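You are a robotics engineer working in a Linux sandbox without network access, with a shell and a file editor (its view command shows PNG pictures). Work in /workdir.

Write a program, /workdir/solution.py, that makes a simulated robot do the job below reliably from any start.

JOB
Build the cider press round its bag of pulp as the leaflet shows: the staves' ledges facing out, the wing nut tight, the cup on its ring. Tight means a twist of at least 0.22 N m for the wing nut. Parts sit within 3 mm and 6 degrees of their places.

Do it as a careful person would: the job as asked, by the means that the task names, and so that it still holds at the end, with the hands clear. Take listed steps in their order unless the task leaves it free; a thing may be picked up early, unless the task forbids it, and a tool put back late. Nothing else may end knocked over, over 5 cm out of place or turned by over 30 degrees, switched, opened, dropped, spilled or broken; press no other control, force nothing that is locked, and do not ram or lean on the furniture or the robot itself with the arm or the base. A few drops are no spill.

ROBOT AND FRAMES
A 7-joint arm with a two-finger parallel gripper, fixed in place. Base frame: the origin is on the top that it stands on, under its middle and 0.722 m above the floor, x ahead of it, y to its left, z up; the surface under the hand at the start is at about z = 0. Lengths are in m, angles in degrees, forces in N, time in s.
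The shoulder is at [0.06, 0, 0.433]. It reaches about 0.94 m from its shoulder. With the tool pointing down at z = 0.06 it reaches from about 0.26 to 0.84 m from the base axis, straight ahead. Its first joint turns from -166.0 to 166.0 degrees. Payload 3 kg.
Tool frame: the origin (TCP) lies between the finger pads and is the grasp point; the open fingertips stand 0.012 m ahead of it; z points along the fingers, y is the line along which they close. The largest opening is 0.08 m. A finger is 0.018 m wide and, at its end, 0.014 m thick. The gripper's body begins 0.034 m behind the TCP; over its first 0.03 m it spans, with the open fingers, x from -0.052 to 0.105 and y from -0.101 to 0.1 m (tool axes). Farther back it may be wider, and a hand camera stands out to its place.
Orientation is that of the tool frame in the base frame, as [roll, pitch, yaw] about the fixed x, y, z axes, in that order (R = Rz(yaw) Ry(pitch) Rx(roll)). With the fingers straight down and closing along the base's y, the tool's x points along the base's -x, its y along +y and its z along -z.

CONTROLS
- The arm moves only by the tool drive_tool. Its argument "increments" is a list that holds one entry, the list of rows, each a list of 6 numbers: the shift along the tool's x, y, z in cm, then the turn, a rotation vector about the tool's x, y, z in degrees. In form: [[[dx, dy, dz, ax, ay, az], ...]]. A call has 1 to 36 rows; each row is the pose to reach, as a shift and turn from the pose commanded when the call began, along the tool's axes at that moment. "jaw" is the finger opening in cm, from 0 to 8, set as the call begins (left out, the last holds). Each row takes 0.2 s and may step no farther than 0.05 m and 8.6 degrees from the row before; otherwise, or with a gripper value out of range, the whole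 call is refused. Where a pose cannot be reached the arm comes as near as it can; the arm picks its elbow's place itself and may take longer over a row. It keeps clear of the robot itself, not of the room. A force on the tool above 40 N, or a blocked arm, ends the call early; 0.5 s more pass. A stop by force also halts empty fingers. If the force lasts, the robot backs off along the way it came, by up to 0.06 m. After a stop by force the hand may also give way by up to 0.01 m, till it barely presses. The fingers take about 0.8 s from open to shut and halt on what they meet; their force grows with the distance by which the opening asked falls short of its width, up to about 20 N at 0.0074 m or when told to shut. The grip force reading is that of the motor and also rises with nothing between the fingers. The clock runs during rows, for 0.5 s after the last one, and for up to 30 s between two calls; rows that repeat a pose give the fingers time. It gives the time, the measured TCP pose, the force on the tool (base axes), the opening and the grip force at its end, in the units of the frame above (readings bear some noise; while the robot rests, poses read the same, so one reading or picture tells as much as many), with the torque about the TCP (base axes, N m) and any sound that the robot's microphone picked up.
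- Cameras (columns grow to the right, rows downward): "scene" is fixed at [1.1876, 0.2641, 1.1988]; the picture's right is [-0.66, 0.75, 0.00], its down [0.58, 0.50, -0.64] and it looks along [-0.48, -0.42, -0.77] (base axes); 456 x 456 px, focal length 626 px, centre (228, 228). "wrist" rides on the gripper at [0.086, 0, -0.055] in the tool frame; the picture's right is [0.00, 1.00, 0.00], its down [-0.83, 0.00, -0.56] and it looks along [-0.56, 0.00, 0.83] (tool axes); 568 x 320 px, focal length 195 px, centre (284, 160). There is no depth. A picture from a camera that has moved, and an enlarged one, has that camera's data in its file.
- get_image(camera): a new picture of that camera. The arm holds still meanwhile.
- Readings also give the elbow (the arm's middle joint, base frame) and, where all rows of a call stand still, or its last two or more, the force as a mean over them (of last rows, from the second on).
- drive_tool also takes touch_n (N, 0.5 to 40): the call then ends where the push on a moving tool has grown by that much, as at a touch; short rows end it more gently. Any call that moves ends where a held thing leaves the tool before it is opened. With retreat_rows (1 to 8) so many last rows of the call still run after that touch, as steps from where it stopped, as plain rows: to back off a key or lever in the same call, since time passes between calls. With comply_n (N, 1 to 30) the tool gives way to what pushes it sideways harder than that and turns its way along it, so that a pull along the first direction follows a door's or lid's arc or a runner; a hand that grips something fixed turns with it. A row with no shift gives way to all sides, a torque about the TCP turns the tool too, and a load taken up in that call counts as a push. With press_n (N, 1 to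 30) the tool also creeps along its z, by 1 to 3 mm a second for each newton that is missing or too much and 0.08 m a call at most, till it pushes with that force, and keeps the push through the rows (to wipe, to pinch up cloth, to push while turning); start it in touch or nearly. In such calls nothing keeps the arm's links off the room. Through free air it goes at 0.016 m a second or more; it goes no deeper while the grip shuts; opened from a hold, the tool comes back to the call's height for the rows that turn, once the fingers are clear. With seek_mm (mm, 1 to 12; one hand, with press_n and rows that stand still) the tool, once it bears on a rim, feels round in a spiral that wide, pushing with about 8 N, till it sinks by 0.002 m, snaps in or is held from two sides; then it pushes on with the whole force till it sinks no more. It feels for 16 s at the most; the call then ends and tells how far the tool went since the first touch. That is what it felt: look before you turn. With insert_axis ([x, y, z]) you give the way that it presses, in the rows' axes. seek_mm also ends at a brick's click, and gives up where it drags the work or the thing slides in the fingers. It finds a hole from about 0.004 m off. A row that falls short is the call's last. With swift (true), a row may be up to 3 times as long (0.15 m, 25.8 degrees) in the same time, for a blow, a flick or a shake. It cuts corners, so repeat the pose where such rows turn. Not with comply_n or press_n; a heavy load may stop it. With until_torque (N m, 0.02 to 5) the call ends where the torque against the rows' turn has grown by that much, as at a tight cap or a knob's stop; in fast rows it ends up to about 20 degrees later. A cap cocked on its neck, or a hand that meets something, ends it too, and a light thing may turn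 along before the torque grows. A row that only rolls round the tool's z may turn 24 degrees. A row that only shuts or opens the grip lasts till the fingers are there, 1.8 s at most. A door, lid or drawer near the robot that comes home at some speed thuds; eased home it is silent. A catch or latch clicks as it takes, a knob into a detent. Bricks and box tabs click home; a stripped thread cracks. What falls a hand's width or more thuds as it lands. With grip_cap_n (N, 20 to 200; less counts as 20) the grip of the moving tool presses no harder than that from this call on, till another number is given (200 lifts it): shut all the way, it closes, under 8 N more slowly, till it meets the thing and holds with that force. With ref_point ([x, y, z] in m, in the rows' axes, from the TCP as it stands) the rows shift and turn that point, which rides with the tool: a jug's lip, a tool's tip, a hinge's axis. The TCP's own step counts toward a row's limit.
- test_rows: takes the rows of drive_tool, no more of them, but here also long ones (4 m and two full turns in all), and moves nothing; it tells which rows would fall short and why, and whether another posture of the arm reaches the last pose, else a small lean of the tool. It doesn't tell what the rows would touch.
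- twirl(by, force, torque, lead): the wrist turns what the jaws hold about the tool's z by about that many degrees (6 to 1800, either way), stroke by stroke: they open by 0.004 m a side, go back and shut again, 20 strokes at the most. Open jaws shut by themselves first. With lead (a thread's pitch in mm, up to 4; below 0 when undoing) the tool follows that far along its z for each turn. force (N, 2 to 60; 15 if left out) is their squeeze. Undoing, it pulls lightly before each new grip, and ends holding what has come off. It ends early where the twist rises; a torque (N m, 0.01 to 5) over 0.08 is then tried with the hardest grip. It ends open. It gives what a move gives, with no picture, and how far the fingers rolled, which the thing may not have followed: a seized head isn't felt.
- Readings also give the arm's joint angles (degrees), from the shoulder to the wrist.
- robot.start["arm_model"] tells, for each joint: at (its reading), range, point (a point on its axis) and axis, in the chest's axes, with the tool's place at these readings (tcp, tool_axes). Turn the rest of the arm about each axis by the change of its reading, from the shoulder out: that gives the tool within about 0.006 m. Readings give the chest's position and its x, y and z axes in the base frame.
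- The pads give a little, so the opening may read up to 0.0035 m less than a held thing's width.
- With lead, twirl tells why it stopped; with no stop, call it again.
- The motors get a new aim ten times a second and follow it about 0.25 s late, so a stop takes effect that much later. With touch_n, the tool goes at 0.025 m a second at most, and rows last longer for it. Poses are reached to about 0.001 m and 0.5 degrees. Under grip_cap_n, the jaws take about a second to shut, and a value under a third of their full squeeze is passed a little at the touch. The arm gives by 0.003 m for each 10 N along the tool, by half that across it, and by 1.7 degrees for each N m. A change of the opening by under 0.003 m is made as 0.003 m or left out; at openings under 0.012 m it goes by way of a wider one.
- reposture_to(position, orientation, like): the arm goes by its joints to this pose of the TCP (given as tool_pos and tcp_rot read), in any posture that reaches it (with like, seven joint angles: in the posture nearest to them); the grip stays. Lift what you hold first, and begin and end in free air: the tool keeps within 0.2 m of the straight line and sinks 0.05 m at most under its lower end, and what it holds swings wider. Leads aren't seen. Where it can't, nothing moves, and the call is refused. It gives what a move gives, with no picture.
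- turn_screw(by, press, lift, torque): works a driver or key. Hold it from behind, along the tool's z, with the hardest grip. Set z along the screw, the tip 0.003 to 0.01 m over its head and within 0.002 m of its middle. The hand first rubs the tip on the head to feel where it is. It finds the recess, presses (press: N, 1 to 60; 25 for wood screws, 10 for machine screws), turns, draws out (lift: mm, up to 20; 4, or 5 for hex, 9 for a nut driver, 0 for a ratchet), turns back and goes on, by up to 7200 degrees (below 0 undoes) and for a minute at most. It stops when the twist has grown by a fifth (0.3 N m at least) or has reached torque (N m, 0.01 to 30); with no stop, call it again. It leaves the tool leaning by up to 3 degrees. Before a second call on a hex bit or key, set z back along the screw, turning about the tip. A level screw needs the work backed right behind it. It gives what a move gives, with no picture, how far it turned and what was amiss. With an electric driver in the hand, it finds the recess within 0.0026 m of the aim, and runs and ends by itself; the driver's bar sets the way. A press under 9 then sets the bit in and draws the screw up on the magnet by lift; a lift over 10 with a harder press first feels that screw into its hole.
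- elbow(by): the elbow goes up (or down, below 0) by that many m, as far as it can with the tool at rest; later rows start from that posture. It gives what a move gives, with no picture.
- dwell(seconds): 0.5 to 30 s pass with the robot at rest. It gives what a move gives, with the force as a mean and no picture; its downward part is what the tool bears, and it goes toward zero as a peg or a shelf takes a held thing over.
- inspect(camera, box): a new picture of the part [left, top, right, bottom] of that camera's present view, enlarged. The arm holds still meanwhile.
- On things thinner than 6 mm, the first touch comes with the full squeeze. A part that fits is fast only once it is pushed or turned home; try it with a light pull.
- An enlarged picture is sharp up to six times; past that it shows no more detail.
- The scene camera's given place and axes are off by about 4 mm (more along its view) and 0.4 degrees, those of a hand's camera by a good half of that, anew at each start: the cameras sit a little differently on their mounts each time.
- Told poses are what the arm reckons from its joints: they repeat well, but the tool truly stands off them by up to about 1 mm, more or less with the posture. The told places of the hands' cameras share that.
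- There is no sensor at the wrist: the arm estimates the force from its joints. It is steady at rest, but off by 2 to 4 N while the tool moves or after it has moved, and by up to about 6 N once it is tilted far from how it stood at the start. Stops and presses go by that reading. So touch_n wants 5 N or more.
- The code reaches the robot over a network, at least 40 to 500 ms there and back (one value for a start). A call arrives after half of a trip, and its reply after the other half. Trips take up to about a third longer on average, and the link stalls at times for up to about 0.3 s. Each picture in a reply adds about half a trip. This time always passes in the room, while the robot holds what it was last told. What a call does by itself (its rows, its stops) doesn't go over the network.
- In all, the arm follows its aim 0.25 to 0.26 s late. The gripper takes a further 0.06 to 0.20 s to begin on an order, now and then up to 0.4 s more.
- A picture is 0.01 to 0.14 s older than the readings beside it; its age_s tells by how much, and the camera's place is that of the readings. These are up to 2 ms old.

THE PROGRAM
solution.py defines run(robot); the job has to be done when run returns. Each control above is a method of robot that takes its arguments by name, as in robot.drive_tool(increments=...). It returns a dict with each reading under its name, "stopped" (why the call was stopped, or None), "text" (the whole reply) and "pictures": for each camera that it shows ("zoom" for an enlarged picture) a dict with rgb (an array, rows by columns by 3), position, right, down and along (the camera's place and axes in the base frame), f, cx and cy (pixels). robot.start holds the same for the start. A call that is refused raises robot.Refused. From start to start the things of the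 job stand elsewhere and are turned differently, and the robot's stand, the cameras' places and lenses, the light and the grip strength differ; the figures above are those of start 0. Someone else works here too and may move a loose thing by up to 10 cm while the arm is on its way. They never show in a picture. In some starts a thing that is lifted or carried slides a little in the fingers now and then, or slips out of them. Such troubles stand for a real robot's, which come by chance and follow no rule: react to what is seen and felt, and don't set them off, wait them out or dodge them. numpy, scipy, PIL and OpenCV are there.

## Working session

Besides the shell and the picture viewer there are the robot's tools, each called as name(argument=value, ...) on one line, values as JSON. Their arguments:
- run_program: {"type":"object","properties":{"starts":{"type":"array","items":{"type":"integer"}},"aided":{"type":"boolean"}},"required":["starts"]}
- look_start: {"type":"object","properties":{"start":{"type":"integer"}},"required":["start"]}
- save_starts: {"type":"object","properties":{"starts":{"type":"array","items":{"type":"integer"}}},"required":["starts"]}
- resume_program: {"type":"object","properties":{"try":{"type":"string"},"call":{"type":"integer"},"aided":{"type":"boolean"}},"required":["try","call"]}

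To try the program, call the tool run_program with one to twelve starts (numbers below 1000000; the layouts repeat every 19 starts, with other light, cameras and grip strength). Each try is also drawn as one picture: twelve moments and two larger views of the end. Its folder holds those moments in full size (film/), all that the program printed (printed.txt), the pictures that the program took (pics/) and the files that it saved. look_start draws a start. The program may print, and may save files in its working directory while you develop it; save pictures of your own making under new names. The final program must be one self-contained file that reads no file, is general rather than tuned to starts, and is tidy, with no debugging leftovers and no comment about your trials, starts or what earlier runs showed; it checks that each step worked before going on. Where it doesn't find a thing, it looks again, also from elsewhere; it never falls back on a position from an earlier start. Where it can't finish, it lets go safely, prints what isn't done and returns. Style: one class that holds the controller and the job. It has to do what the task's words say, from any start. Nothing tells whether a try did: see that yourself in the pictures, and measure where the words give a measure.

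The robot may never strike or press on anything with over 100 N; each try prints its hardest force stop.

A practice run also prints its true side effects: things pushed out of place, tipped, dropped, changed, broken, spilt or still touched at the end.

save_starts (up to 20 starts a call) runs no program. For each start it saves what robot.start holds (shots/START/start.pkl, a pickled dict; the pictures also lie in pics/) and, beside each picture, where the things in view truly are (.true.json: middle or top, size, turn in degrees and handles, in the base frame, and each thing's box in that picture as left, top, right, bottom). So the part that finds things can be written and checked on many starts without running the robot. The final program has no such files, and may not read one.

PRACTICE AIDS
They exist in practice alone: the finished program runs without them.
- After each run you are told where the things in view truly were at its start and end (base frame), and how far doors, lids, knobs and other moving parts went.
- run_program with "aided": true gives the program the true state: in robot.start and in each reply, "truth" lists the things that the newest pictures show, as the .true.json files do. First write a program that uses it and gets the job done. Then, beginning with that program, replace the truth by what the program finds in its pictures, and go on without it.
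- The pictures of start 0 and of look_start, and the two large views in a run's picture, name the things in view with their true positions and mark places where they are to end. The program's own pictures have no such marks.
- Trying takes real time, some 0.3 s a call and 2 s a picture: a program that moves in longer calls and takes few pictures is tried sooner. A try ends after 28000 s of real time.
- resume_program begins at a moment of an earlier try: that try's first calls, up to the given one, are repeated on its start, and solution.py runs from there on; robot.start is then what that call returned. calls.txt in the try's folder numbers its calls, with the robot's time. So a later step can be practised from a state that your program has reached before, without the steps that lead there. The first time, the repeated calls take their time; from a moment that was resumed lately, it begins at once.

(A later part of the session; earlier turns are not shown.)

View /workdir/pics/views.png

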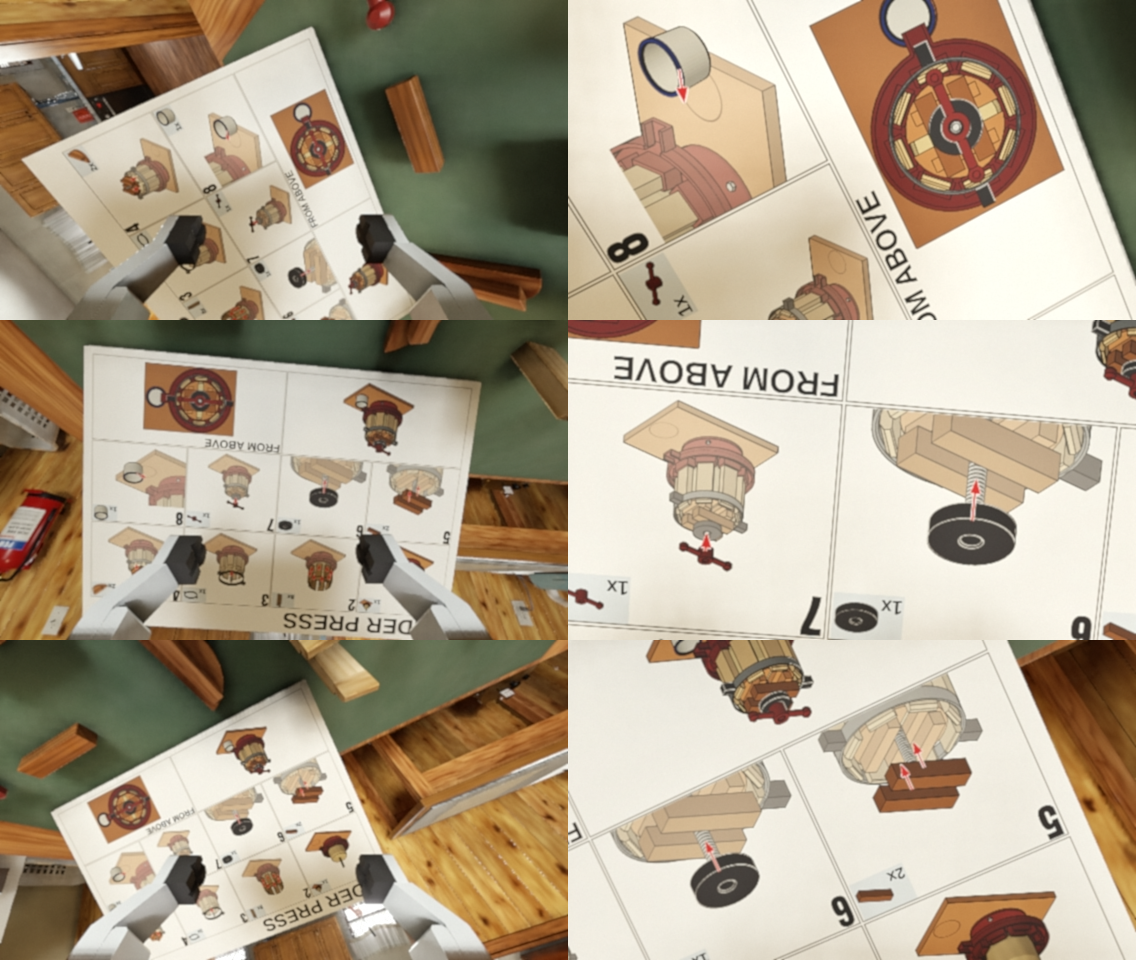

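```bash
cd /workdir; sed -i 's/\[(-0.35,-0.094,0.068),(-0.2,-0.094,0.068),(-0.05,-0.094,0.068)\]/[(-0.31,-0.086,0.055)]/; s/(.22,.27,.32)/(.17,.2,.24)/; s/\[190,107,378,213\]/[190,107,378,213],[236,133,332,187]/' dev/leaf.py; python3 dev/build.py leaf
```

```text
2165 lines
```

run_program(starts=[14], aided=true)

```text
start 14: the program ran to its end; ended at 58 s after 41 calls; force stops 0; side effects: none; picture: runs/026_start14/film.png
truly, at the start (base frame, m): press stand middle [0.517, 0.089, 0.12], turned -134.0 degrees; stave middle [0.619, 0.295, 0.062], turned 150.0 degrees; stave middle [0.502, 0.256, 0.062], turned -168.0 degrees; stave middle [0.435, 0.331, 0.016], turned -85.0 degrees; stave middle [0.731, 0.102, 0.062], turned -117.0 degrees; stave middle [0.618, 0.222, 0.062], turned 116.0 degrees; stave middle [0.791, 0.428, 0.062], turned 69.0 degrees; stave middle [0.662, 0.025, 0.062], turned -51.0 degrees; stave middle [0.378, 0.271, 0.007], turned 36.0 degrees; hoop middle [0.828, 0.286, 0.017], turned 54.0 degrees; half plate middle [0.322, 0.117, 0.023], turned -111.0 degrees; half plate middle [0.333, -0.022, 0.023], turned -58.0 degrees; packing block middle [0.373, -0.061, 0.019], turned -134.0 degrees; packing block middle [0.411, -0.098, 0.019], turned -134.0 degrees; iron disc middle [0.342, -0.173, 0.015], turned -15.0 degrees; enamel cup middle [0.479, -0.109, 0.027], turned -111.0 degrees
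truly, at the end (base frame, m): press stand middle [0.517, 0.089, 0.12], turned -134.0 degrees; stave middle [0.619, 0.295, 0.062], turned 150.0 degrees; stave middle [0.502, 0.256, 0.062], turned -168.0 degrees; stave middle [0.435, 0.331, 0.016], turned -85.0 degrees; stave middle [0.731, 0.102, 0.062], turned -117.0 degrees; stave middle [0.618, 0.222, 0.062], turned 116.0 degrees; stave middle [0.791, 0.428, 0.062], turned 69.0 degrees; stave middle [0.662, 0.025, 0.062], turned -51.0 degrees; stave middle [0.378, 0.271, 0.007], turned 36.0 degrees; hoop middle [0.828, 0.286, 0.017], turned 54.0 degrees; half plate middle [0.322, 0.117, 0.023], turned -111.0 degrees; half plate middle [0.333, -0.022, 0.023], turned -58.0 degrees; packing block middle [0.373, -0.061, 0.019], turned -134.0 degrees; packing block middle [0.411, -0.098, 0.019], turned -134.0 degrees; iron disc middle [0.342, -0.173, 0.015], turned -15.0 degrees; enamel cup middle [0.479, -0.109, 0.027], turned -111.0 degrees
```

```bash
cd /workdir; python3 -c "
import cv2,glob,numpy as np
F=sorted(glob.glob('runs/026_start14/pics/*.png'))[-3:]; print(F)
I=[cv2.imread(f) for f in F]; cv2.imwrite('pics/views.png',np.vstack([np.hstack(I[:2]),cv2.resize(I[2],None,fx=2,fy=2,interpolation=cv2.INTER_CUBIC)]))"
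```

```text
['runs/026_start14/pics/046_zoom.png', 'runs/026_start14/pics/047_zoom.png', 'runs/026_start14/pics/048_zoom.png']
```

View /workdir/pics/views.png

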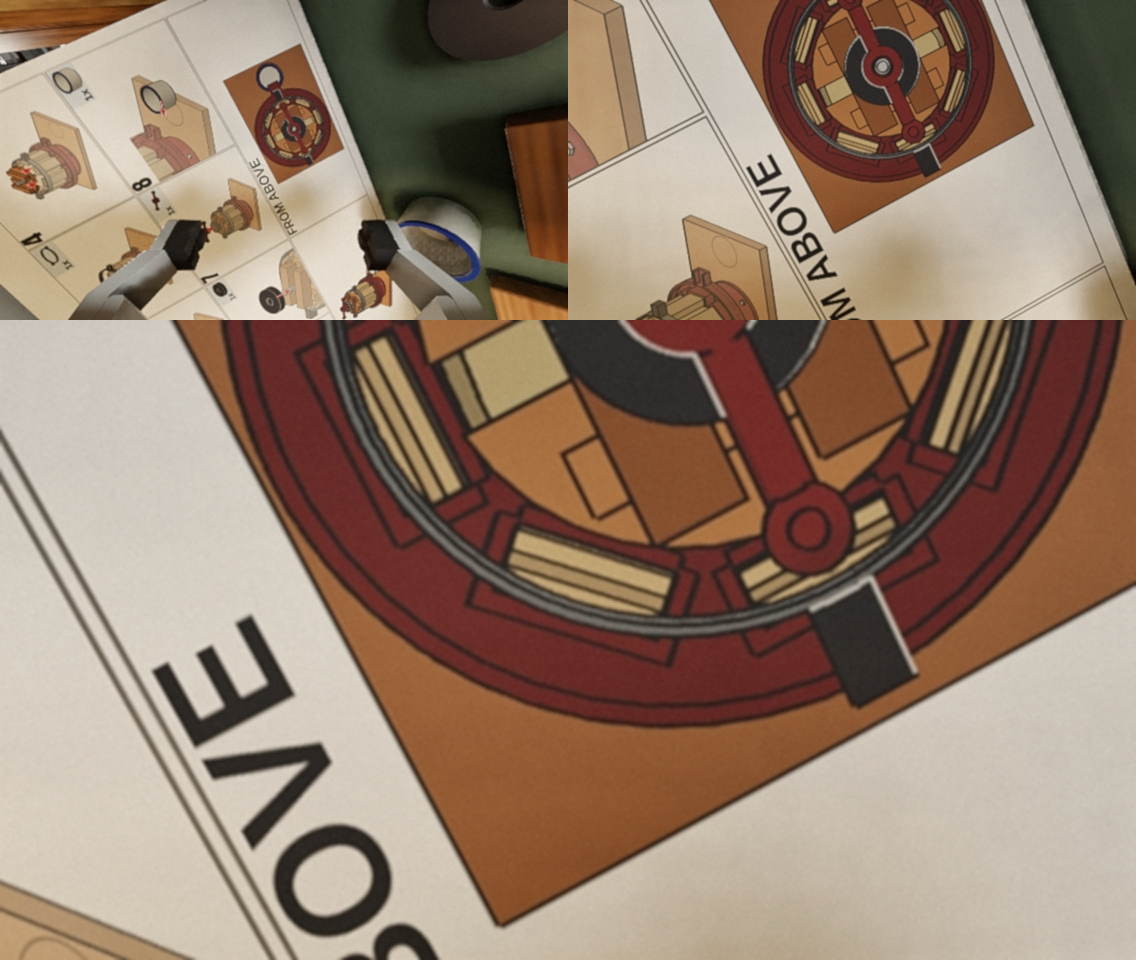

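```bash
cd /workdir; cat > /tmp/a.py <<'E'
import cv2,json,numpy as np
from scipy.optimize import least_squares
R='runs/026_start14/pics/'
def K(n):
    j=json.load(open(R+n+'_zoom.json')); return np.array([[j['f'],0,j['cx']-.5],[0,j['f'],j['cy']-.5],[0,0,1]])
I={n:cv2.imread(R+n+'_zoom.png') for n in('046','047','048')}
src=np.float32([[223.5,80],[299.5,43.5],[345,148.5],[278,183.5]]); dst=np.float32([[150,88],[150,-88],[-95,-88],[-95,88]])
H=cv2.getPerspectiveTransform(dst,src)
# refine on the board's outline
def samp(n,H,P):
    q=(K(n)@np.linalg.inv(K('046'))@H@np.c_[P,np.ones(len(P))].T); q=(q[:2]/q[2]).T.astype(np.float32)
    return cv2.remap(I[n].astype(np.float32).mean(2),q[None,:,0],q[None,:,1],cv2.INTER_CUBIC,borderValue=np.nan)[0]
for it in range(3):
    obs=[]
    for n,pts,nr in [('047',[(-95,y) for y in range(-80,81,10) if abs(y)>15],(1,0)),('047',[(x,88) for x in(-90,-80,-70,-60,-50,-40,35,40)],(0,1)),('047',[(x,-88) for x in(-90,-80,-70,-60,-50,-40)],(0,1)),('046',[(150,y) for y in range(-80,81,10) if abs(y)>30],(1,0)),('046',[(x,s) for x in range(60,145,10) for s in(88,-88)],(0,1))]:
        for p in pts:
            t=np.linspace(-4,4,81); P=np.array(p)+t[:,None]*nr; v=samp(n,H,P)
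            if np.isnan(v).any(): continue
            k=np.argmin(v) if n=='047' else np.argmax(np.abs(np.gradient(v)))
            if n=='046': k=int(np.clip(k-np.sign(np.dot(p,nr))*4,0,80))
            q=H@np.r_[P[k],1]; obs.append((q/q[2],np.dot(p,nr),np.argmax(nr),1 if n=='047' else .4))
    def res(h):
        G=np.linalg.inv(np.r_[h,1].reshape(3,3)); return [w*((G@q)[a]/(G@q)[2]-d) for q,d,a,w in obs]
    r=least_squares(res,(H/H[2,2]).ravel()[:8],x_scale='jac',loss='soft_l1',f_scale=.3); H=np.r_[r.x,1].reshape(3,3)
print('rms',np.std(r.fun))
for n in('047','048'):
  for x in(-40,-36):
    t=np.arange(-45,45,.05); v=samp(n,H,np.c_[np.full(len(t),x),t]); v=cv2.GaussianBlur(v[None],(0,0),5)[0]
    print(n,x,[round(t[k],1) for k in range(25,len(t)-25) if v[k]==v[k-25:k+25].min() and min(v[k-25],v[k+25])-v[k]>6])
for y in(-40,40,23,-23):
    t=np.arange(-60,60,.05); v=samp('047',H,np.c_[t,np.full(len(t),y)]); v=cv2.GaussianBlur(v[None],(0,0),5)[0]
    print('y',y,[round(t[k],1) for k in range(30,len(t)-30) if v[k]==v[k-30:k+30].min() and min(v[k-30],v[k+30])-v[k]>6])
E
python3 /tmp/a.py 2>&1 | sed 's/np.float64//g'
```

```text
rms 0.1357656684438324
047 -40 [(-36.9), (-27.7), (-8.2), (-4.7), (4.9), (8.6), (28.1)]
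047 -36 [(-41.1), (-27.7), (-8.1), (-4.8), (4.9), (8.6), (28.1), (40.3)]
048 -40 [(-33.0), (-27.9), (-8.0), (-5.2), (5.3), (8.3), (28.3), (33.0), (36.1)]
048 -36 [(-37.3), (-27.9), (-8.0), (-5.2), (5.3), (8.3), (28.3), (37.2), (40.2)]
y -40 [(-56.6), (-52.6), (-48.0), (-44.0), (-37.0), (-7.6), (7.3)]
y 40 [(-52.1), (-47.7), (-44.0), (-36.3), (-7.7), (7.1), (33.4), (37.1), (43.7), (48.0), (52.3), (56.1)]
y 23 [(-47.2), (-43.1), (17.6), (42.6), (46.5), (51.4)]
y -23 [(-51.7), (-46.8), (-43.0)]
```

```bash
cd /workdir; grep -n "def misfit" -A10 dev/p*.py | cut -c1-200; sed -n '/^def plate_shape/,/^def /p;/^def stand_shape/,/^def /p' dev/p4_shapes.py | cut -c1-220;  grep -n '"half plate"\|"disc"' dev/p4_shapes.py | cut -c1-240; python3 - <<'E'
import json,glob
for f in glob.glob('/workdir/shots/0/pics/*scene.true.json'):
    d=json.load(open(f)); d=d if isinstance(d,list) else d.get('things',d)
    for t in d:
        if 'plate' in t['name'] or 'block' in t['name']: print(t)
E
grep "final block" runs/023*/log.txt | cut -c10-60 | sed 's/log.txt:  final block//' | paste - - 
```

```text
dev/p4b_grips.py:146:def misfit(stand, seat, at):
dev/p4b_grips.py-147-    """Distance and angle by which a part at that pose is off its seat; the nut may be anywhere on its thread."""
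dev/p4b_grips.py-148-    off = inverse(stand @ seat.pose) @ at
dev/p4b_grips.py-149-    slip = carry(off, SHAPES[seat.name].centre) - SHAPES[seat.name].centre
dev/p4b_grips.py-150-    distance = np.linalg.norm(slip * ((0.5, 0.5, 0.05) if seat.name == "wing nut" else (1, 1, 0.7)))
dev/p4b_grips.py-151-    return distance, angle(off[:3, 2], Z) if len(seat.twins) > 2 else min(gap(off, twin)[1] for twin in seat.twins)
def stand_shape():
    socket = [box(68, 71, -20, 20, 65, 83), box(50.7, 53.4, -16.7, 16.7, 65, 83),
              box(53.4, 68, 16.7, 20, 65, 83), box(53.4, 68, -20, -16.7, 65, 83)]
    spout = [box(80, 106, -12.1, 12.1, 61.5, 65), box(84, 106, 9.2, 12.1, 65, 73), box(84, 106, -12.1, -9.2, 65, 73)]
    return make_shape([box(-95, 150, -88, 88, 0, 15.8), lathe((86.2, 58), (86.2, 65), sides=48),
                       *tube(82.1, 86.2, 65, 76.2, 48, skip=1), *spout, *around(socket, 8)],
                      [lathe((62, 15), (62, 58)), lathe((46, 65), (50, 80), (50, 139), (45, 147)),
                       lathe((6, 147), (6, 219), (4, 222), sides=12)], circles=[(117, 18.3, 28.5, 1)])


def mat_shape():
45:    "half plate": make_shape([lathe((51.2, 0), (51.2, 11), sides=20, start=-82.2, end=82.2),
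48:    "disc": make_shape([lathe((28, 0), (28, 12))], circles=[(0, 12, 6.9, 1), (0, 0, 6.9, -1)]),
{'name': 'half plate', 'centre': [0.2, -0.204, 0.023], 'size': [0.044, 0.102, 0.028], 'yaw': 179.0, 'tilt': 0, 'foot_top_z': [0.009, 0.037], 'box': [321, 196, 357, 226]}
{'name': 'half plate', 'centre': [0.118, -0.203, 0.023], 'size': [0.044, 0.102, 0.028], 'yaw': 179.0, 'tilt': 0, 'foot_top_z': [0.009, 0.037], 'box': [340, 179, 375, 208]}
{'name': 'packing block', 'centre': [-0.005, -0.281, 0.019], 'size': [0.086, 0.02, 0.02], 'yaw': -7.0, 'tilt': 0, 'foot_top_z': [0.009, 0.029], 'box': [349, 141, 376, 164]}
{'name': 'packing block', 'centre': [0.142, -0.363, 0.019], 'size': [0.086, 0.02, 0.02], 'yaw': 113.0, 'tilt': 0, 'foot_top_z': [0.009, 0.029], 'box': [289, 158, 323, 175]}
start53/ [  0.2 -18.1 173.4][0	start53/ [ -0.5  20.6 173.3][ 
start54/ [  0.6 -18.4 173.3][ 	start54/ [ -0.2  18.7 173.8][ 
start56/ [ -0.2  21.8 173.1][ 	start56/ [  1.9 -18.1 172.9][ 
start57/ [ -1.   20.5 173.4][-	start57/ [ -0.8 -18.3 173.4][ 
start58/ [  0.8 -19.3 172.9][ 	start58/ [  1.2  20.2 173.2][ 
start59/ [ -0.1  20.9 173.8][-	start59/ [ -0.2 -18.4 173.9][ 
start60/ [ -0.5  20.2 173.3][ 	start60/ [  0.6 -18.9 173.2][0
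start61/ [ -0.  -19.5 172.6][ 	start61/ [ -3.9  19.3 173.1][-
```

```bash
cd /workdir; cat > tools/finals.py <<'E'
import re,glob,sys,numpy as np,collections
np.set_printoptions(suppress=True,precision=1,linewidth=200)
D=collections.defaultdict(list)
for f in sorted(sum([glob.glob('/workdir/runs/%s*/log.txt'%r) for r in sys.argv[1:]],[])):
    for l in open(f):
        m=re.match(r'  final (.*?) (\[.*)',l)
        if m:
            v=np.array(list(map(float,re.findall(r'-?\d+\.?\d*(?:e-?\d+)?',m[2])))); n=m[1]; p=v[:3].copy()
            if n in('stave','half plate','block'):
                a=np.radians(np.round(v[5]/45)*45) if n!='block' else (0 if v[1]>0 else np.pi)
                p[:2]=np.cos(a)*v[0]+np.sin(a)*v[1],-np.sin(a)*v[0]+np.cos(a)*v[1]
            D[n].append([*p,v[6]*1e3,v[7],v[8],int(f.split('start')[1].split('/')[0])])
for n,a in D.items():
    a=np.array(a); print('%-10s'%n,len(a),'mean',a[:,:3].mean(0),'min',a[:,:3].min(0),'max',a[:,:3].max(0),'off p50/max',np.percentile(a[:,3],[50,100]),'@%d'%a[a[:,3].argmax(),6],'deg',np.percentile(a[:,4],[50,100]),'sup min %.2f'%a[:,5].min())
E
python3 tools/finals.py 019 021 023
```

```text
hoop       15 mean [  0.3   0.1 148.8] min [ -1.6  -1.4 147.4] max [  1.9   1.6 149.9] off p50/max [1.6 2. ] @22 deg [0.8 1.3] sup min 0.63
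half plate 30 mean [  1.5   0.1 146. ] min [ -0.7  -1.2 145.1] max [  3.2   1.8 146.5] off p50/max [0.9 2.3] @56 deg [0.7 1.6] sup min 0.67
wing nut   15 mean [  0.1   0.  205.5] min [ -0.6  -0.9 204.9] max [  0.5   0.5 205.9] off p50/max [0.6 1.1] @22 deg [0.3 0.8] sup min 0.25
cup        15 mean [117.8  -0.2  18.5] min [115.2  -2.   17.4] max [119.8   1.3  19.6] off p50/max [1.8 2.7] @24 deg [0.4 1.6] sup min 0.44
disc       15 mean [  0.3  -0.2 193.5] min [ -0.7  -1.1 192.9] max [  1.3   0.8 193.7] off p50/max [0.9 1.5] @56 deg [0.3 0.8] sup min 0.69
block      30 mean [ -0.2  19.3 173.3] min [ -3.9  17.5 172.6] max [  2.6  21.8 173.9] off p50/max [1.2 4. ] @61 deg [1.1 3.2] sup min 0.72
stave      120 mean [60.9  0.  65.9] min [59.8 -0.9 63.7] max [62.3  1.1 68.1] off p50/max [0.6 2.2] @57 deg [0.6 1.8] sup min 0.39
```

```bash
cd /workdir; for s in 53 54 56 58 59 61; do echo "-- $s"; awk '/^== [0-9]* cup seat/{p=1} p' runs/023_start$s/log.txt | grep "^== \|gripped\|line up\|feel s\|feel N\|seated\|in seat\|final cup\|held" | cut -c1-128 | sed 's/ support.*//; s/stopped in row//' | tail -n 11; done
```

```text
-- 53
  held cup change [ -1.15   0.05  -0.54   2.   -19.85  -1.91]
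  held cup change [-0.    0.02 -0.1  -2.25  6.2   1.02]
  held cup change [-0.03  0.03 -0.08  1.77  3.52 -1.1 ]
  line up [-0.17  0.49  0.17] [ 0.39 -0.35  0.35]
  held cup change [-0.02 -0.01  0.   -1.24 -0.82  0.82]
  line up [-0.05 -0.14  0.15] [-0.29  0.02 -0.17]
  feel None short [ 0.61  0.96 -0.74] force [-1.2  0.6  0.6]
  feel  8: TOUCH short [0.11 0.76 3.86] force [-1.   2.7  1.4]
  seated? [ 0.11  0.76 -0.14] 0 0
  in seat [118.1  -0.   18.5][   0.    -0.1 -169.8] [0.0011, 0.0723] [0.87, 0.87] 61.58
  final cup [118.9   0.   18.2][  -0.     0.2 -169.9] [0.0018, 0.25] 0.85 117.76
-- 54
  held cup change [ 0.    0.02  0.02 -2.12 -3.21  2.46]
  line up [ 1.07 -0.63  0.37] [-0.13  0.15  0.02]
  held cup change [ 0.   -0.03 -0.04  1.49  3.08 -2.19]
  line up [-0.35 -1.   -0.25] [-0.11 -0.04  0.05]
  held cup change [ 0.02  0.01  0.05  1.24  1.2  -1.16]
  line up [ 0.37 -0.11  0.21] [-0.12 -0.14  0.15]
  feel None short [-0.25  1.45 -0.01] force [-0.9 -1.7  0.3]
  feel  7: TOUCH short [-0.15  1.35  4.89] force [-0.9 -0.9  2.5]
  seated? [-0.15  1.35  0.89] 0 0
  in seat [117.1  -1.9  18.6][  0.1  -0.1 129.8] [0.0019, 0.12] [0.82, 0.82] 62.1
  final cup [118.2  -2.   18.1][ -0.3   0.1 129.6] [0.0023, 0.34] 0.83 129.47
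-- 56
  held cup change [-0.07 -0.09 -0.06 -0.65  0.42 -0.15]
  line up [-0.49  0.67 -0.16] [ 0.1   0.26 -0.15]
  held cup change [-0.03 -0.   -0.   -0.96 -1.79  1.47]
  line up [-0.26  0.66  0.12] [0.18 0.31 0.3 ]
  held cup change [ 0.   -0.   -0.   -0.04 -0.14  0.1 ]
  line up [ 0.22 -0.38 -0.02] [-0.16 -0.43 -0.17]
  feel None short [-0.48  0.49  0.69] force [-2.8 -1.8 -2.7]
  feel  8: TOUCH short [-0.79 -0.2   4.39] force [-2.8  0.1  0.3]
  seated? [-0.79 -0.2   0.39] 0 0
  in seat [118.6   0.4  18.7][  0.1   0.  130. ] [0.0016, 0.082] [0.82, 0.84] 65.48
  final cup [119.4   0.9  17.9][ -0.4  -0.4 130. ] [0.0025, 0.55] 0.85 94.97
-- 58
  held cup change [ 0.05 -0.06 -0.04  0.05 -0.25 -0.78]
  line up [-0.88  0.94  0.09] [-0.1   0.22  0.18]
  held cup change [ 0.55 -0.5  -0.09 -0.17 -0.82  0.45]
  line up [ 0.03  1.43 -0.15] [ 0.14 -0.18  0.16]
  held cup change [ 0.03 -0.08 -0.03 -0.47 -0.14 -1.12]
  line up [-0.54 -0.12 -0.08] [-0.1   0.26  0.22]
  feel None short [-0.19  1.13  0.34] force [-1.6 -1.9 -0.4]
  feel  7: TOUCH short [0.1  0.54 4.54] force [-1.6 -0.7  0.8]
  seated? [0.1  0.54 0.54] 0 0
  in seat [118.6   0.9  18.5][ 0.1  0.1 49.5] [0.0019, 0.11] [0.85, 0.86] 65.27
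  final cup [119.2   1.   18.1][-0.1 -0.3 49.3] [0.0023, 0.31] 0.83 123.38
-- 59
  held cup change [ 0.75 -1.2  -1.92 11.35  6.15 -8.51]
  held cup change [ 0.08 -0.08 -0.04 -2.16  1.68 -1.53]
  held cup change [ 0.03  0.02 -0.03 -0.19  0.37 -0.36]
  line up [ 0.06  0.63 -1.37] [-0.16 -0.04  0.12]
  held cup change [ 0.   -0.02 -0.01 -0.09 -0.33  0.13]
  line up [-0.    0.39 -0.29] [-0.14 -0.05  0.13]
  feel None short [ 0.09 -0.64  1.15] force [ 0.6 -2.  -1. ]
  feel  8: TOUCH short [-0.11 -0.04  4.25] force [ 0.7 -2.4 -0.1]
  seated? [-0.11 -0.04  0.25] 0 0
  in seat [116.2   0.3  19.3][ 0.2 -0.  30.4] [0.001, 0.16] [0.87, 0.87] 59.09
  final cup [116.6  -0.3  19. ][ 0.2  0.3 30.4] [0.0005, 0.41] 0.44 98.74
-- 61
  held cup change [ 0.01 -0.34 -1.41  2.27 -0.31 -9.17]
  held cup change [ 0.    0.01 -0.01 -2.59 -1.14 -2.14]
  held cup change [ 0.02 -0.03 -0.01  0.86  0.67  1.3 ]
  line up [-0.31 -1.11 -0.87] [0.06 0.01 0.34]
  held cup change [-0.01  0.01 -0.   -0.51 -0.35 -0.67]
  line up [-0.43 -0.11 -0.22] [ 0.0326  0.0205 -0.0667]
  feel None short [ 0.31  0.55 -0.12] force [ 0.7  0.5 -2.2]
  feel  8: TOUCH short [-0.18  0.84  2.68] force [ 0.2  0.2 -1. ]
  seated? [-0.18  0.84 -1.32] 0 0
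  in seat [117.5  -0.2  19. ][-0.2  0.3  0.1] [0.0007, 0.37] [0.78, 0.78] 63.44
  final cup [115.2  -0.2  19. ][ 0.6 -0.   0.1] [0.0019, 0.62] 0.66 143.53
```

```bash
cd /workdir; export OMP_NUM_THREADS=1 OPENBLAS_NUM_THREADS=1; for s in 61 54; do awk '/^== [0-9]* cup seat/{p=1} p' runs/023_start$s/log.txt | grep -v "final\|likeness\|round\|swing\|confirm" | cut -c1-150 | tr '\n' ' ' | sed 's/held cup change \[[^]]*\]/H/g; s/support//g; s/  */ /g' | fold -w 250; echo; done; python3 dev/t_views.py 023_start61 3 0.8 217 218 219 220 221 222
```

```text
== 1227 cup seat [ 263.8 -122.9 9. ][ 0. 0. 48.4] grip [ 0. 0. 26.][180. 30. 20.] [ 37. 57. -23. 141. 150. -6. -18.] [ 18. 44. 18. 11 [view 210] [view 211] feel None short [-0.4 0.19 0.2 ] force [ 0.2 0. -1.6] gripped 0.0504 0.052 30.0 [ 0.2 -0.2 -1.
4] H [0.41, 0.63, 0.77] 29.61 0.0504 [view 212] drop seat caution 1.0 room 0.0093 [ 89. 54. -40. 135. 18. 14. 96.] refused [ 30.4 3.4 -33.1 158.2 132.9 -21. -14.7] [ 62.07 -1.61 -47.77 122.45 85.76 5.98 -0.47] 2 refused [ 34.7 -1.1 -20.7 122.3 86.6 6
.7 -0.9] [102.14 47.31 -50.35 135.23 18.49 25.56 96. ] 2 H [0.71, 0.71] 29.61 0.0504 [view 213] stand moved [-0.16 -2.03 -0.05 0.29 -1.26 -9.81] 0.66 174.2 [view 214] H [0.74, 0.76] 29.61 0.0504 [view 215] stand moved [ 0.01 0.97 1.18 -0.27 0.22 -2.8
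4] 0.65 114.44 [view 216] line up [-0.31 -1.11 -0.87] [0.06 0.01 0.34] H [0.75, 0.75] 29.61 0.0504 [view 217] stand moved [ 0.08 0.06 0.09 0.23 0.21 -1.23] 0.66 115.1 [view 218] line up [-0.43 -0.11 -0.22] [ 0.0326 0.0205 -0.0667] feel None short [ 0
.31 0.55 -0.12] force [ 0.7 0.5 -2.2] feel stopped in row 8: TOUCH short [-0.18 0.84 2.68] force [ 0.2 0.2 -1. ] seated? [-0.18 0.84 -1.32] 0 0 stand moved [ 0.49 -0.65 -1.51 -0.28 0.31 5.11] 0.7 267.01 [view 219] [view 220] in seat [117.5 -0.2 19. ]
[-0.2 0.3 0.1] [0.0007, 0.37] [0.78, 0.78] 63.44 ## state 16 time 1278.8 cpu 78 [view 221] [view 222] [view 223] [view 224] block [] [[0.22, False], [0.26, False], [0.19, False], [0.22, False], [0.14, False], [0.16, False], [0.07, False], [0.21, Fals
e]] search block 4 [['[463.5 118.9 181.4][ -0.4 0.1 102.6]', 0.73]] [view 225] [view 226] [view 227] [view 228] Not done: block not in its place. ## state 17 time 1305.4 cpu 80 
== 1381 cup seat [ 264.2 -120.5 9. ][ 0. 0. 91.] grip [ 0. 0. 26.][-180. 40. -120.] [ -30. 36. -0. 149. -1. 35. -180.] [ -51. 77. [view 212] [view 213] feel None short [ 0.02 1.01 -0. ] force [0.1 0. 0.8] gripped 0.0515 0.052 34.6 [0.1 0.2 1. ] H [0.
62, 0.64, 0.65, 0.63, 0.5, 0.0401, 0.13, 0.5, 0.35, 0.62, 0.26, 0.5] 31.57 0.0515 [view 214] drop seat caution 1.0 room 0.0095 [ -51. 78. 39. 142. -128. 11. 0.] refused [ -46.7 -12.2 41.1 158.3 -119. 10.4 -117.8] [ -42.46 41.85 40.77 150.43 -119.39 -
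14.07 13.09] 2 refused [ -46.7 -12.2 41.1 158.3 -119. 10.4 -117.8] [ -44.58 14.83 40.93 154.37 -119.2 -1.84 -52.35] 1 refused [ -45.6 15. 41.9 154.5 -119.1 -1.6 -52.4] [ -42.46 41.85 40.77 150.43 -119.39 -14.07 13.09] 1 H [0.66, 0.64, 0.63, 0.62, 0.6
1, 0.0909, 0.0949, 0.36, 0.64, 0.47, 0.4, 0.39] 32.57 0.05 [view 215] stand moved [-0.48 -1.01 0.49 0.62 0.61 2.05] 0.75 205.44 [view 216] H [0.72, 0.81] 31.33 0.0515 [view 217] stand moved [-0.46 -0.6 -0.23 -0.12 -0.82 -1.12] 0.49 99.08 [view 218] l
ine up [0.4 1.4 0.48] [-0.13 0.03 0.38] H [0.78, 0.78] 31.33 0.0515 [view 219] stand moved [-0.17 -0.62 -0.26 0.12 0.48 -2.17] 0.47 99.26 [view 220] line up [0.34 0.88 0.26] [ 0.2 -0.47 0.05] H [0.76, 0.77] 31.33 0.0515 [view 221] stand moved [-0.87 
0.81 0.1 -0.2 -0.16 -1.65] 0.46 98.02 [view 222] line up [ 1.07 -0.63 0.37] [-0.13 0.15 0.02] H [0.77, 0.78] 31.33 0.0515 [view 223] stand moved [ 0.09 0.32 -0.44 0.12 0.15 1.41] 0.4 70.81 [view 224] line up [-0.35 -1. -0.25] [-0.11 -0.04 0.05] H [0.
78, 0.78] 31.33 0.0515 [view 225] stand moved [-0.29 -0.02 0.09 0.07 -0.11 -0.59] 0.46 85.6 [view 226] line up [ 0.37 -0.11 0.21] [-0.12 -0.14 0.15] feel None short [-0.25 1.45 -0.01] force [-0.9 -1.7 0.3] feel stopped in row 7: TOUCH short [-0.15 1.
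35 4.89] force [-0.9 -0.9 2.5] seated? [-0.15 1.35 0.89] 0 0 stand moved [ 1.65 0.18 0.23 -0.02 0.52 3.12] 0.75 251.4 [view 227] [view 228] in seat [117.1 -1.9 18.6][ 0.1 -0.1 129.8] [0.0019, 0.12] [0.82, 0.82] 62.1 ## state 16 time 1455.6 cpu 77 [vi
ew 229] [view 230] [view 231] [view 232] The press is built and its wing nut is tight. ## state 17 time 1473.5 cpu 79 
```

View /workdir/pics/views.png

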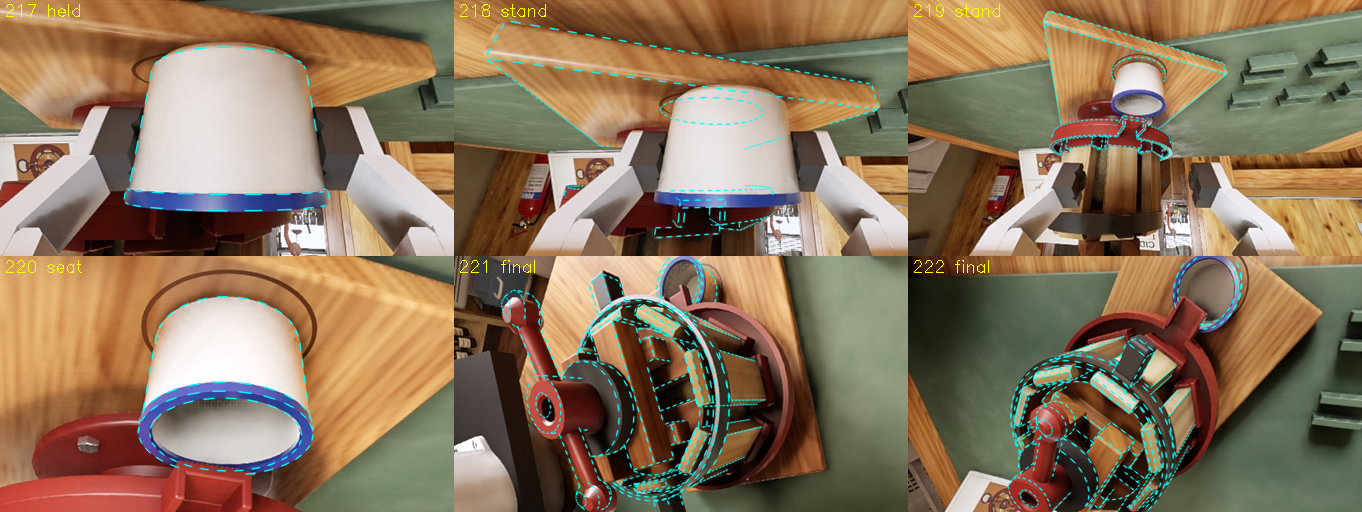

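```bash
cd /workdir; sed -n '/^def make_shape/,/^def [a-z_]*(.*\(shape\|thing\)/p' dev/p1_geom.py | cut -c1-200 | head -60; sed -n '/^def visible_edges/,/^def lever/p;/^def edge_profiles/,/^def /p;/^def edge_support/,/^def /p' dev/p3_vision.py | cut -c1-200 | head -75; grep -n '"cup"' dev/p4_shapes.py | cut -c1-250; grep -n "^def leeway(" -A4 dev/p3_vision.py
```

```text
def make_shape(solids, unseen=(), circles=(), piece=6, grain=4, above=-np.inf):
    """Planes, short edge pieces and skin points of solids, the points in patches round fewer marks.

    The unseen solids give no edges; circles (x, z, radius, facing up 1 or down -1) add some.
    """
    planes, first, edges, rims, faces, corners, core = [], [], [], [], [], [], []
    for index, solid in enumerate([*solids, *unseen]):
        solid = np.asarray(solid) * MM
        hull = ConvexHull(solid)
        first.append(len(planes))
        planes.extend(np.unique(hull.equations.round(7), axis=0))
        corners.extend(solid[hull.vertices])
        core.extend(np.concatenate(np.linspace(solid.mean(0) + 0 * solid, solid, 5)[:4]))
        for i, (face, beside) in enumerate(zip(hull.simplices, hull.neighbors)):
            for k, j in enumerate(beside):
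                n1, n2 = hull.equations[[i, j], :3]
                a, b = solid[np.delete(face, k)]
                if j > i and n1 @ n2 < 0.9:
                    rims.extend(np.linspace(a, b, int(2 * np.linalg.norm(b - a) / (grain * MM)) + 2))
                if j > i and n1 @ n2 < 0.9999 and index < len(solids):
                    count = max(1, round(np.linalg.norm(b - a) / (piece * MM)))
                    edges += [(a + (b - a) * (s + 0.5) / count, (b - a) / (2 * count), n1, n2)
                              for s in range(count)]
            a, b, c = solid[face]
            count = int(np.linalg.norm([a - b, b - c, c - a], axis=1).max() / (grain * MM)) + 1
            u, v = np.triu_indices(count + 1)
            faces.extend(a + np.outer(u, b - a) / count + np.outer(count - v, c - a) / count)
    shape = Record(planes=np.array(planes), first=np.array(first), corners=np.array(corners),
                   core=thinned(np.array(core), 4 * MM))
    edges = np.array(edges).reshape(-1, 4, 3)
    for out, other in ((2, 3), (3, 2)):
        out, other = edges[:, out], edges[:, other]
        inward = unit(out * np.sum(out * other, 1, keepdims=True) - other)
        edges = edges[depth_in(shape, edges[:, 0] + (0.3 * inward + 0.1 * out) * MM).min(1) > 0]
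    for x, z, radius, facing in circles:
        count = max(12, round(2 * np.pi * radius / piece))
        edges = np.r_[edges, [(np.array([x, 0, z]) * MM + radius * MM * heading(a),
                               heading(a + 90) * np.pi * radius * MM / count, facing * Z, facing * Z)
                              for a in np.arange(count) * 360 / count]]
    shape.mid, shape.half, shape.n1, shape.n2 = edges.transpose(1, 0, 2)
    creased = np.sum(shape.n1 * shape.n2, 1) < 0.87
    shape.sharp, shape.inward = creased | (shape.n1 == shape.n2).all(1), -(shape.n1 + shape.n2) * creased[:, None]
    shape.skin = np.r_[thinned(np.array(rims), grain * MM / 2), thinned(np.array(faces), grain * MM)]
    sides = np.split(shape.planes, first[1:])
    shape.sides = np.stack([np.resize(side, (max(map(len, sides)), 4)) for side in sides], 1)
    shape.skin = shape.skin[shape.skin[:, 2] > above * MM]
    shape.marks = thinned(shape.skin, PATCH)
    shape.patch = cKDTree(shape.marks).query(shape.skin)[1]
    shape.low, shape.high = shape.corners.min(0), shape.corners.max(0)
    shape.centre = (shape.low + shape.high) / 2
    shape.radius = np.linalg.norm(shape.corners - shape.centre, axis=1).max()
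    return shape


def thinned(points, cell):
    return points[np.unique(np.round(points / cell), axis=0, return_index=True)[1]]


def hidden(shape, at, eye, points):
def edge_profiles(view, thing, others, reach, steps=41):
    """For each visible edge piece, how edge-like the picture is within reach across it."""
    shape, eye = thing.shape, view.pose[:3, 3]
    mid, half = carry(thing.pose, shape.mid), shape.half @ thing.pose[:3, :3].T
    across = np.cross(half, unit(mid - eye))
    keep = showing(shape, carry(inverse(thing.pose), eye)) & (np.linalg.norm(across, axis=1) > 0.4 * MM)
    keep[keep] = in_sight(view, mid[keep], [thing, *others])
    if not keep.any():
        return None
    mid = carry(thing.pose, (shape.mid + thing.bevel * shape.inward)[keep])
    half, length, across = half[keep], 2 * np.linalg.norm(across[keep], axis=1), unit(across[keep])
    pixel = np.median((mid - eye) @ view.pose[:3, 2]) / view.f
    offsets = np.linspace(-reach, reach, steps)
    step = offsets[1] - offsets[0]
    image = cv2.GaussianBlur(view.image, None, 0.6 * step / pixel) if step > pixel else view.image
    lines = mid[:, None] + offsets[:, None] * across[:, None]
    strip = np.mean([sample(view, lines + s * half[:, None], image) for s in np.linspace(-0.8, 0.8, 5)], 0)
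    width = max(0.7 * pixel / step, 0.8)
    level = gaussian_filter1d(strip, 6 * width, axis=1, mode="nearest")
    level = 0.5 * level + 0.5 * level.mean(2, keepdims=True) + 12
    slope = np.linalg.norm(gaussian_filter1d(strip, width, axis=1, order=1, mode="nearest") / level, axis=2) * width
    return Record(view=view, index=np.flatnonzero(keep), mid=mid, across=across, pixel=pixel, slope=slope,
                  strength=slope / (slope + 0.03), reach=reach, step=step, weight=np.minimum(length / (6 * MM), 1))


def edge_peaks(edges, most=4):
def edge_support(thing, views, others):
    """How well (0 to 1) the pictures bear out all of the thing's visible edges, and their count."""
    hits, seen = np.zeros((2, len(thing.shape.mid)))
    for view in views:
        pixel = np.linalg.norm(thing.pose[:3, 3] - view.pose[:3, 3]) / view.f
        e = edge_profiles(view, thing, others, 2 * MM + 2 * pixel, 21)
        if e:
            offset, strength = edge_peaks(e)
            clear = np.minimum(2 * strength / (3 - 2 * strength), 1) ** 2
            hits[e.index] += e.weight * (clear * np.exp(-0.5 * (offset / (0.5 * MM + 0.5 * e.pixel)) ** 2)).max(1)
            seen[e.index] += e.weight
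    return (np.maximum(hits / (seen + 1e-9), 0.02) ** 0.2 @ seen / (seen.sum() + 1)) ** 5, seen.sum()


def refit(thing, views, others, spread, rng):
50:    "cup": make_shape([lathe((24, 1.3), (26.1, 33.6)), lathe((26.8, 33.6), (26.8, 36.6))], [lathe((22, 0), (22, 1.3))],
5:def leeway(across, up, tilt, yaw):
6-    """The twists (columns) by which a pose may be off: across and up in mm, tilt and yaw in degrees."""
7-    return np.diag(np.r_[np.array([across, across, up]) * MM, np.radians([tilt, tilt, yaw])])
8-
9-
```

```bash
cd /workdir; export OMP_NUM_THREADS=1 OPENBLAS_NUM_THREADS=1
cat > dev/t_ring.py <<'E'
import sys; sys.path.insert(0,'/workdir/dev')
from t_views import *
import re
np.set_printoptions(suppress=True,precision=1,linewidth=190,legacy='1.25')
rng=np.random.default_rng(0); ims=[]
R1,R2=map(float,sys.argv[1:3])
SHAPES['ring']=make_shape([],[lathe((1,-2),(1,-1),sides=4)],circles=[(0,0,R1,1),(0,0,R2,1)],piece=4) if 0 else make_shape([lathe((R2,-0.2),(R2,0),sides=48)],circles=[(0,0,R1,1)],piece=4)
for f in sorted(sum([glob.glob('/workdir/runs/%s*/log.txt'%r) for r in ('019','021','023')],[])):
    L=open(f).read(); run=f[:-8]
    m=re.findall(r'\[view (\d+)\]\n  in seat \[\s*(1[12]\d\.\d*\s+\S+)',L); fin=re.findall(r'final cup \[(.*?)\]',L)
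    if not m or not fin: continue
    v,T,O,tag=getview(run,int(m[-1][0])); cup=T[0]; S=next(t for t in O if t.name=='stand')
    z=(inverse(S.pose)@cup.pose)[2,3]
    ring=refit(make_thing('ring',S.pose@shift(.117,0,z)),[v],[cup]+[t for t in O if t is not S],leeway(2.5,0,0,0),rng)
    e=(inverse(ring.pose)@cup.pose)[:2,3]*1e3
    # radial profile
    r=np.arange(26,31,.25); A=np.arange(0,360,5); P=carry(ring.pose,np.array([[heading(a)*x*MM for x in r] for a in A])); ok=in_sight(v,P[:,10],[cup])
    prof=sample(v,P)[ok].mean((0,2)); d=prof.max()-prof; w=r[d>d.max()/2]
    print(run[14:],'by ring',e+(117,0),'s %.2f e %.0f'%(ring.support,ring.evidence),'| single',m[-1][1],'| final',fin[-1],'| dark',w.min(),w.max())
    ims.append(overlay(G,v,[ring],[ring,cup],.45))
grid(ims,5,'pics/views.png')
E
python3 dev/t_ring.py 28 29
```

```text
019_start22 by ring [116.2   0.1] s 0.76 e 41 | single 117.3  -0.1 | final 116.6   0.7  19.  | dark 27.0 28.75
019_start24 by ring [117.9  -0.8] s 0.80 e 40 | single 119.5   0.3 | final 119.8  -1.4  18.4 | dark 26.0 28.25
019_start26 by ring [116.2  -1.1] s 0.78 e 40 | single 116.   -0.2 | final 116.   -0.2  19.6 | dark 26.0 28.25
019_start28 by ring [116.3  -1.6] s 0.78 e 37 | single 116.9  -1.1 | final 116.6  -1.6  19.2 | dark 27.0 28.75
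019_start29 by ring [119.7   4.3] s 0.38 e 38 | single 119.2  -0.5 | final 119.4  -1.1  18.7 | dark 28.5 30.75
019_start30 by ring [116.4  -0.3] s 0.75 e 41 | single 116.6  -0.2 | final 118.3  -0.   19.  | dark 27.25 28.75
021_start43 by ring [116.    0.8] s 0.75 e 40 | single 116.3   1.1 | final 116.8   0.7  17.4 | dark 27.25 28.75
023_start53 by ring [117.9  -0.2] s 0.72 e 41 | single 118.1  -0. | final 118.9   0.   18.2 | dark 27.25 28.75
023_start54 by ring [117.1  -2.2] s 0.80 e 36 | single 117.1  -1.9 | final 118.2  -2.   18.1 | dark 26.0 29.0
023_start56 by ring [118.    0.3] s 0.76 e 39 | single 118.6   0.4 | final 119.4   0.9  17.9 | dark 27.0 28.5
023_start57 by ring [117.1   0.8] s 0.77 e 39 | single 117.1   1.2 | final 118.    1.3  17.5 | dark 27.25 28.75
023_start58 by ring [118.4   0.7] s 0.76 e 39 | single 118.6   0.9 | final 119.2   1.   18.1 | dark 27.25 28.75
023_start59 by ring [112.3   1.2] s 0.78 e 40 | single 116.2   0.3 | final 116.6  -0.3  19.  | dark 27.5 28.75
023_start60 by ring [118.1  -1.2] s 0.78 e 39 | single 117.7  -0.9 | final 118.6  -1.4  18.9 | dark 26.0 29.0
023_start61 by ring [113.1  -0.8] s 0.77 e 40 | single 117.5  -0.2 | final 115.2  -0.2  19.  | dark 27.5 28.75
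```

View /workdir/pics/views.png

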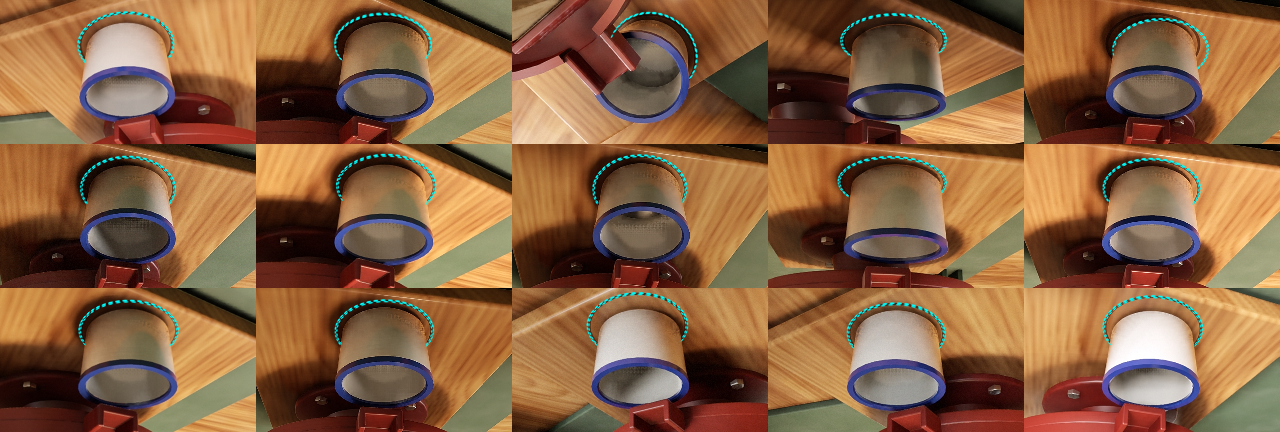

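```bash
cd /workdir; export OMP_NUM_THREADS=1 OPENBLAS_NUM_THREADS=1
cat >> /tmp/a.py <<'E'
print('cup on leaflet')
def sampc(n,H,P,c):
    q=(K(n)@np.linalg.inv(K('046'))@H@np.c_[P,np.ones(len(P))].T); q=(q[:2]/q[2]).T.astype(np.float32)
    return cv2.remap(I[n].astype(np.float32)[...,c],q[None,:,0],q[None,:,1],cv2.INTER_CUBIC)[0]
A=np.radians(np.arange(-130,131,5)); best=[]
for cx in np.arange(113,122,.1):
  for r in np.arange(22,27,.25):
    best.append((sampc('046',H,np.c_[cx+r*np.cos(A),r*np.sin(A)],1).mean(),cx,r))
print(min(best))
t=np.arange(130,160,.5); print(dict(zip(t,sampc('046',H,np.c_[t,0*t+60],0).round())))
E
python3 /tmp/a.py 2>&1 | sed 's/np.float[0-9]*//g' | tail -2 | cut -c1-900;  python3 dev/t_ring.py 27.3 28.7 | cut -c1-110
```

```text
((32.52183), (116.89999999999978), (24.75))
{(130.0): (48.0), (130.5): (48.0), (131.0): (49.0), (131.5): (49.0), (132.0): (50.0), (132.5): (50.0), (133.0): (50.0), (133.5): (50.0), (134.0): (51.0), (134.5): (51.0), (135.0): (51.0), (135.5): (51.0), (136.0): (52.0), (136.5): (52.0), (137.0): (52.0), (137.5): (52.0), (138.0): (52.0), (138.5): (52.0), (139.0): (52.0), (139.5): (52.0), (140.0): (51.0), (140.5): (50.0), (141.0): (50.0), (141.5): (50.0), (142.0): (49.0), (142.5): (49.0), (143.0): (48.0), (143.5): (48.0), (144.0): (48.0), (144.5): (48.0), (145.0): (48.0), (145.5): (49.0), (146.0): (51.0), (146.5): (54.0), (147.0): (55.0), (147.5): (57.0), (148.0): (63.0), (148.5): (75.0), (149.0): (90.0), (149.5): (108.0), (150.0): (127.0), (150.5): (147.0), (151.0): (166.0), (151.5): (178.0), (152.0): (185.0), (152.5): (190.0), (153.0): (193.0), (153.5): (193.0), (154.0): (192.0), (154.5): (190.0), (155.0): (189.0), (155.5): (189.0), (1
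019_start22 by ring [115.8   0.2] s 0.81 e 40 | single 117.3  -0.1 | final 116.6   0.7  19.  | dark 27.0 28.5
019_start24 by ring [118.4  -0.5] s 0.82 e 38 | single 119.5   0.3 | final 119.8  -1.4  18.4 | dark 26.0 28.5
019_start26 by ring [115.9  -0.5] s 0.81 e 38 | single 116.   -0.2 | final 116.   -0.2  19.6 | dark 26.0 28.75
019_start28 by ring [116.   -1.8] s 0.81 e 36 | single 116.9  -1.1 | final 116.6  -1.6  19.2 | dark 27.0 28.5
019_start29 by ring [116.2  -1.2] s 0.75 e 40 | single 119.2  -0.5 | final 119.4  -1.1  18.7 | dark 26.0 28.5
019_start30 by ring [116.2  -0.4] s 0.84 e 40 | single 116.6  -0.2 | final 118.3  -0.   19.  | dark 27.25 28.7
021_start43 by ring [115.7   0.7] s 0.82 e 39 | single 116.3   1.1 | final 116.8   0.7  17.4 | dark 27.25 28.7
023_start53 by ring [117.9  -0.2] s 0.86 e 40 | single 118.1  -0. | final 118.9   0.   18.2 | dark 27.25 28.75
023_start54 by ring [116.6  -2.2] s 0.85 e 35 | single 117.1  -1.9 | final 118.2  -2.   18.1 | dark 26.0 28.75
023_start56 by ring [118.2   0.3] s 0.85 e 38 | single 118.6   0.4 | final 119.4   0.9  17.9 | dark 27.25 28.7
023_start57 by ring [116.8   0.7] s 0.86 e 39 | single 117.1   1.2 | final 118.    1.3  17.5 | dark 27.0 28.75
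023_start58 by ring [118.2   0.6] s 0.85 e 38 | single 118.6   0.9 | final 119.2   1.   18.1 | dark 27.25 28.7
023_start59 by ring [112.    1.5] s 0.86 e 40 | single 116.2   0.3 | final 116.6  -0.3  19.  | dark 27.25 28.5
023_start60 by ring [117.7  -0.9] s 0.86 e 39 | single 117.7  -0.9 | final 118.6  -1.4  18.9 | dark 26.0 28.75
023_start61 by ring [112.8  -0.9] s 0.86 e 40 | single 117.5  -0.2 | final 115.2  -0.2  19.  | dark 27.25 28.5
```

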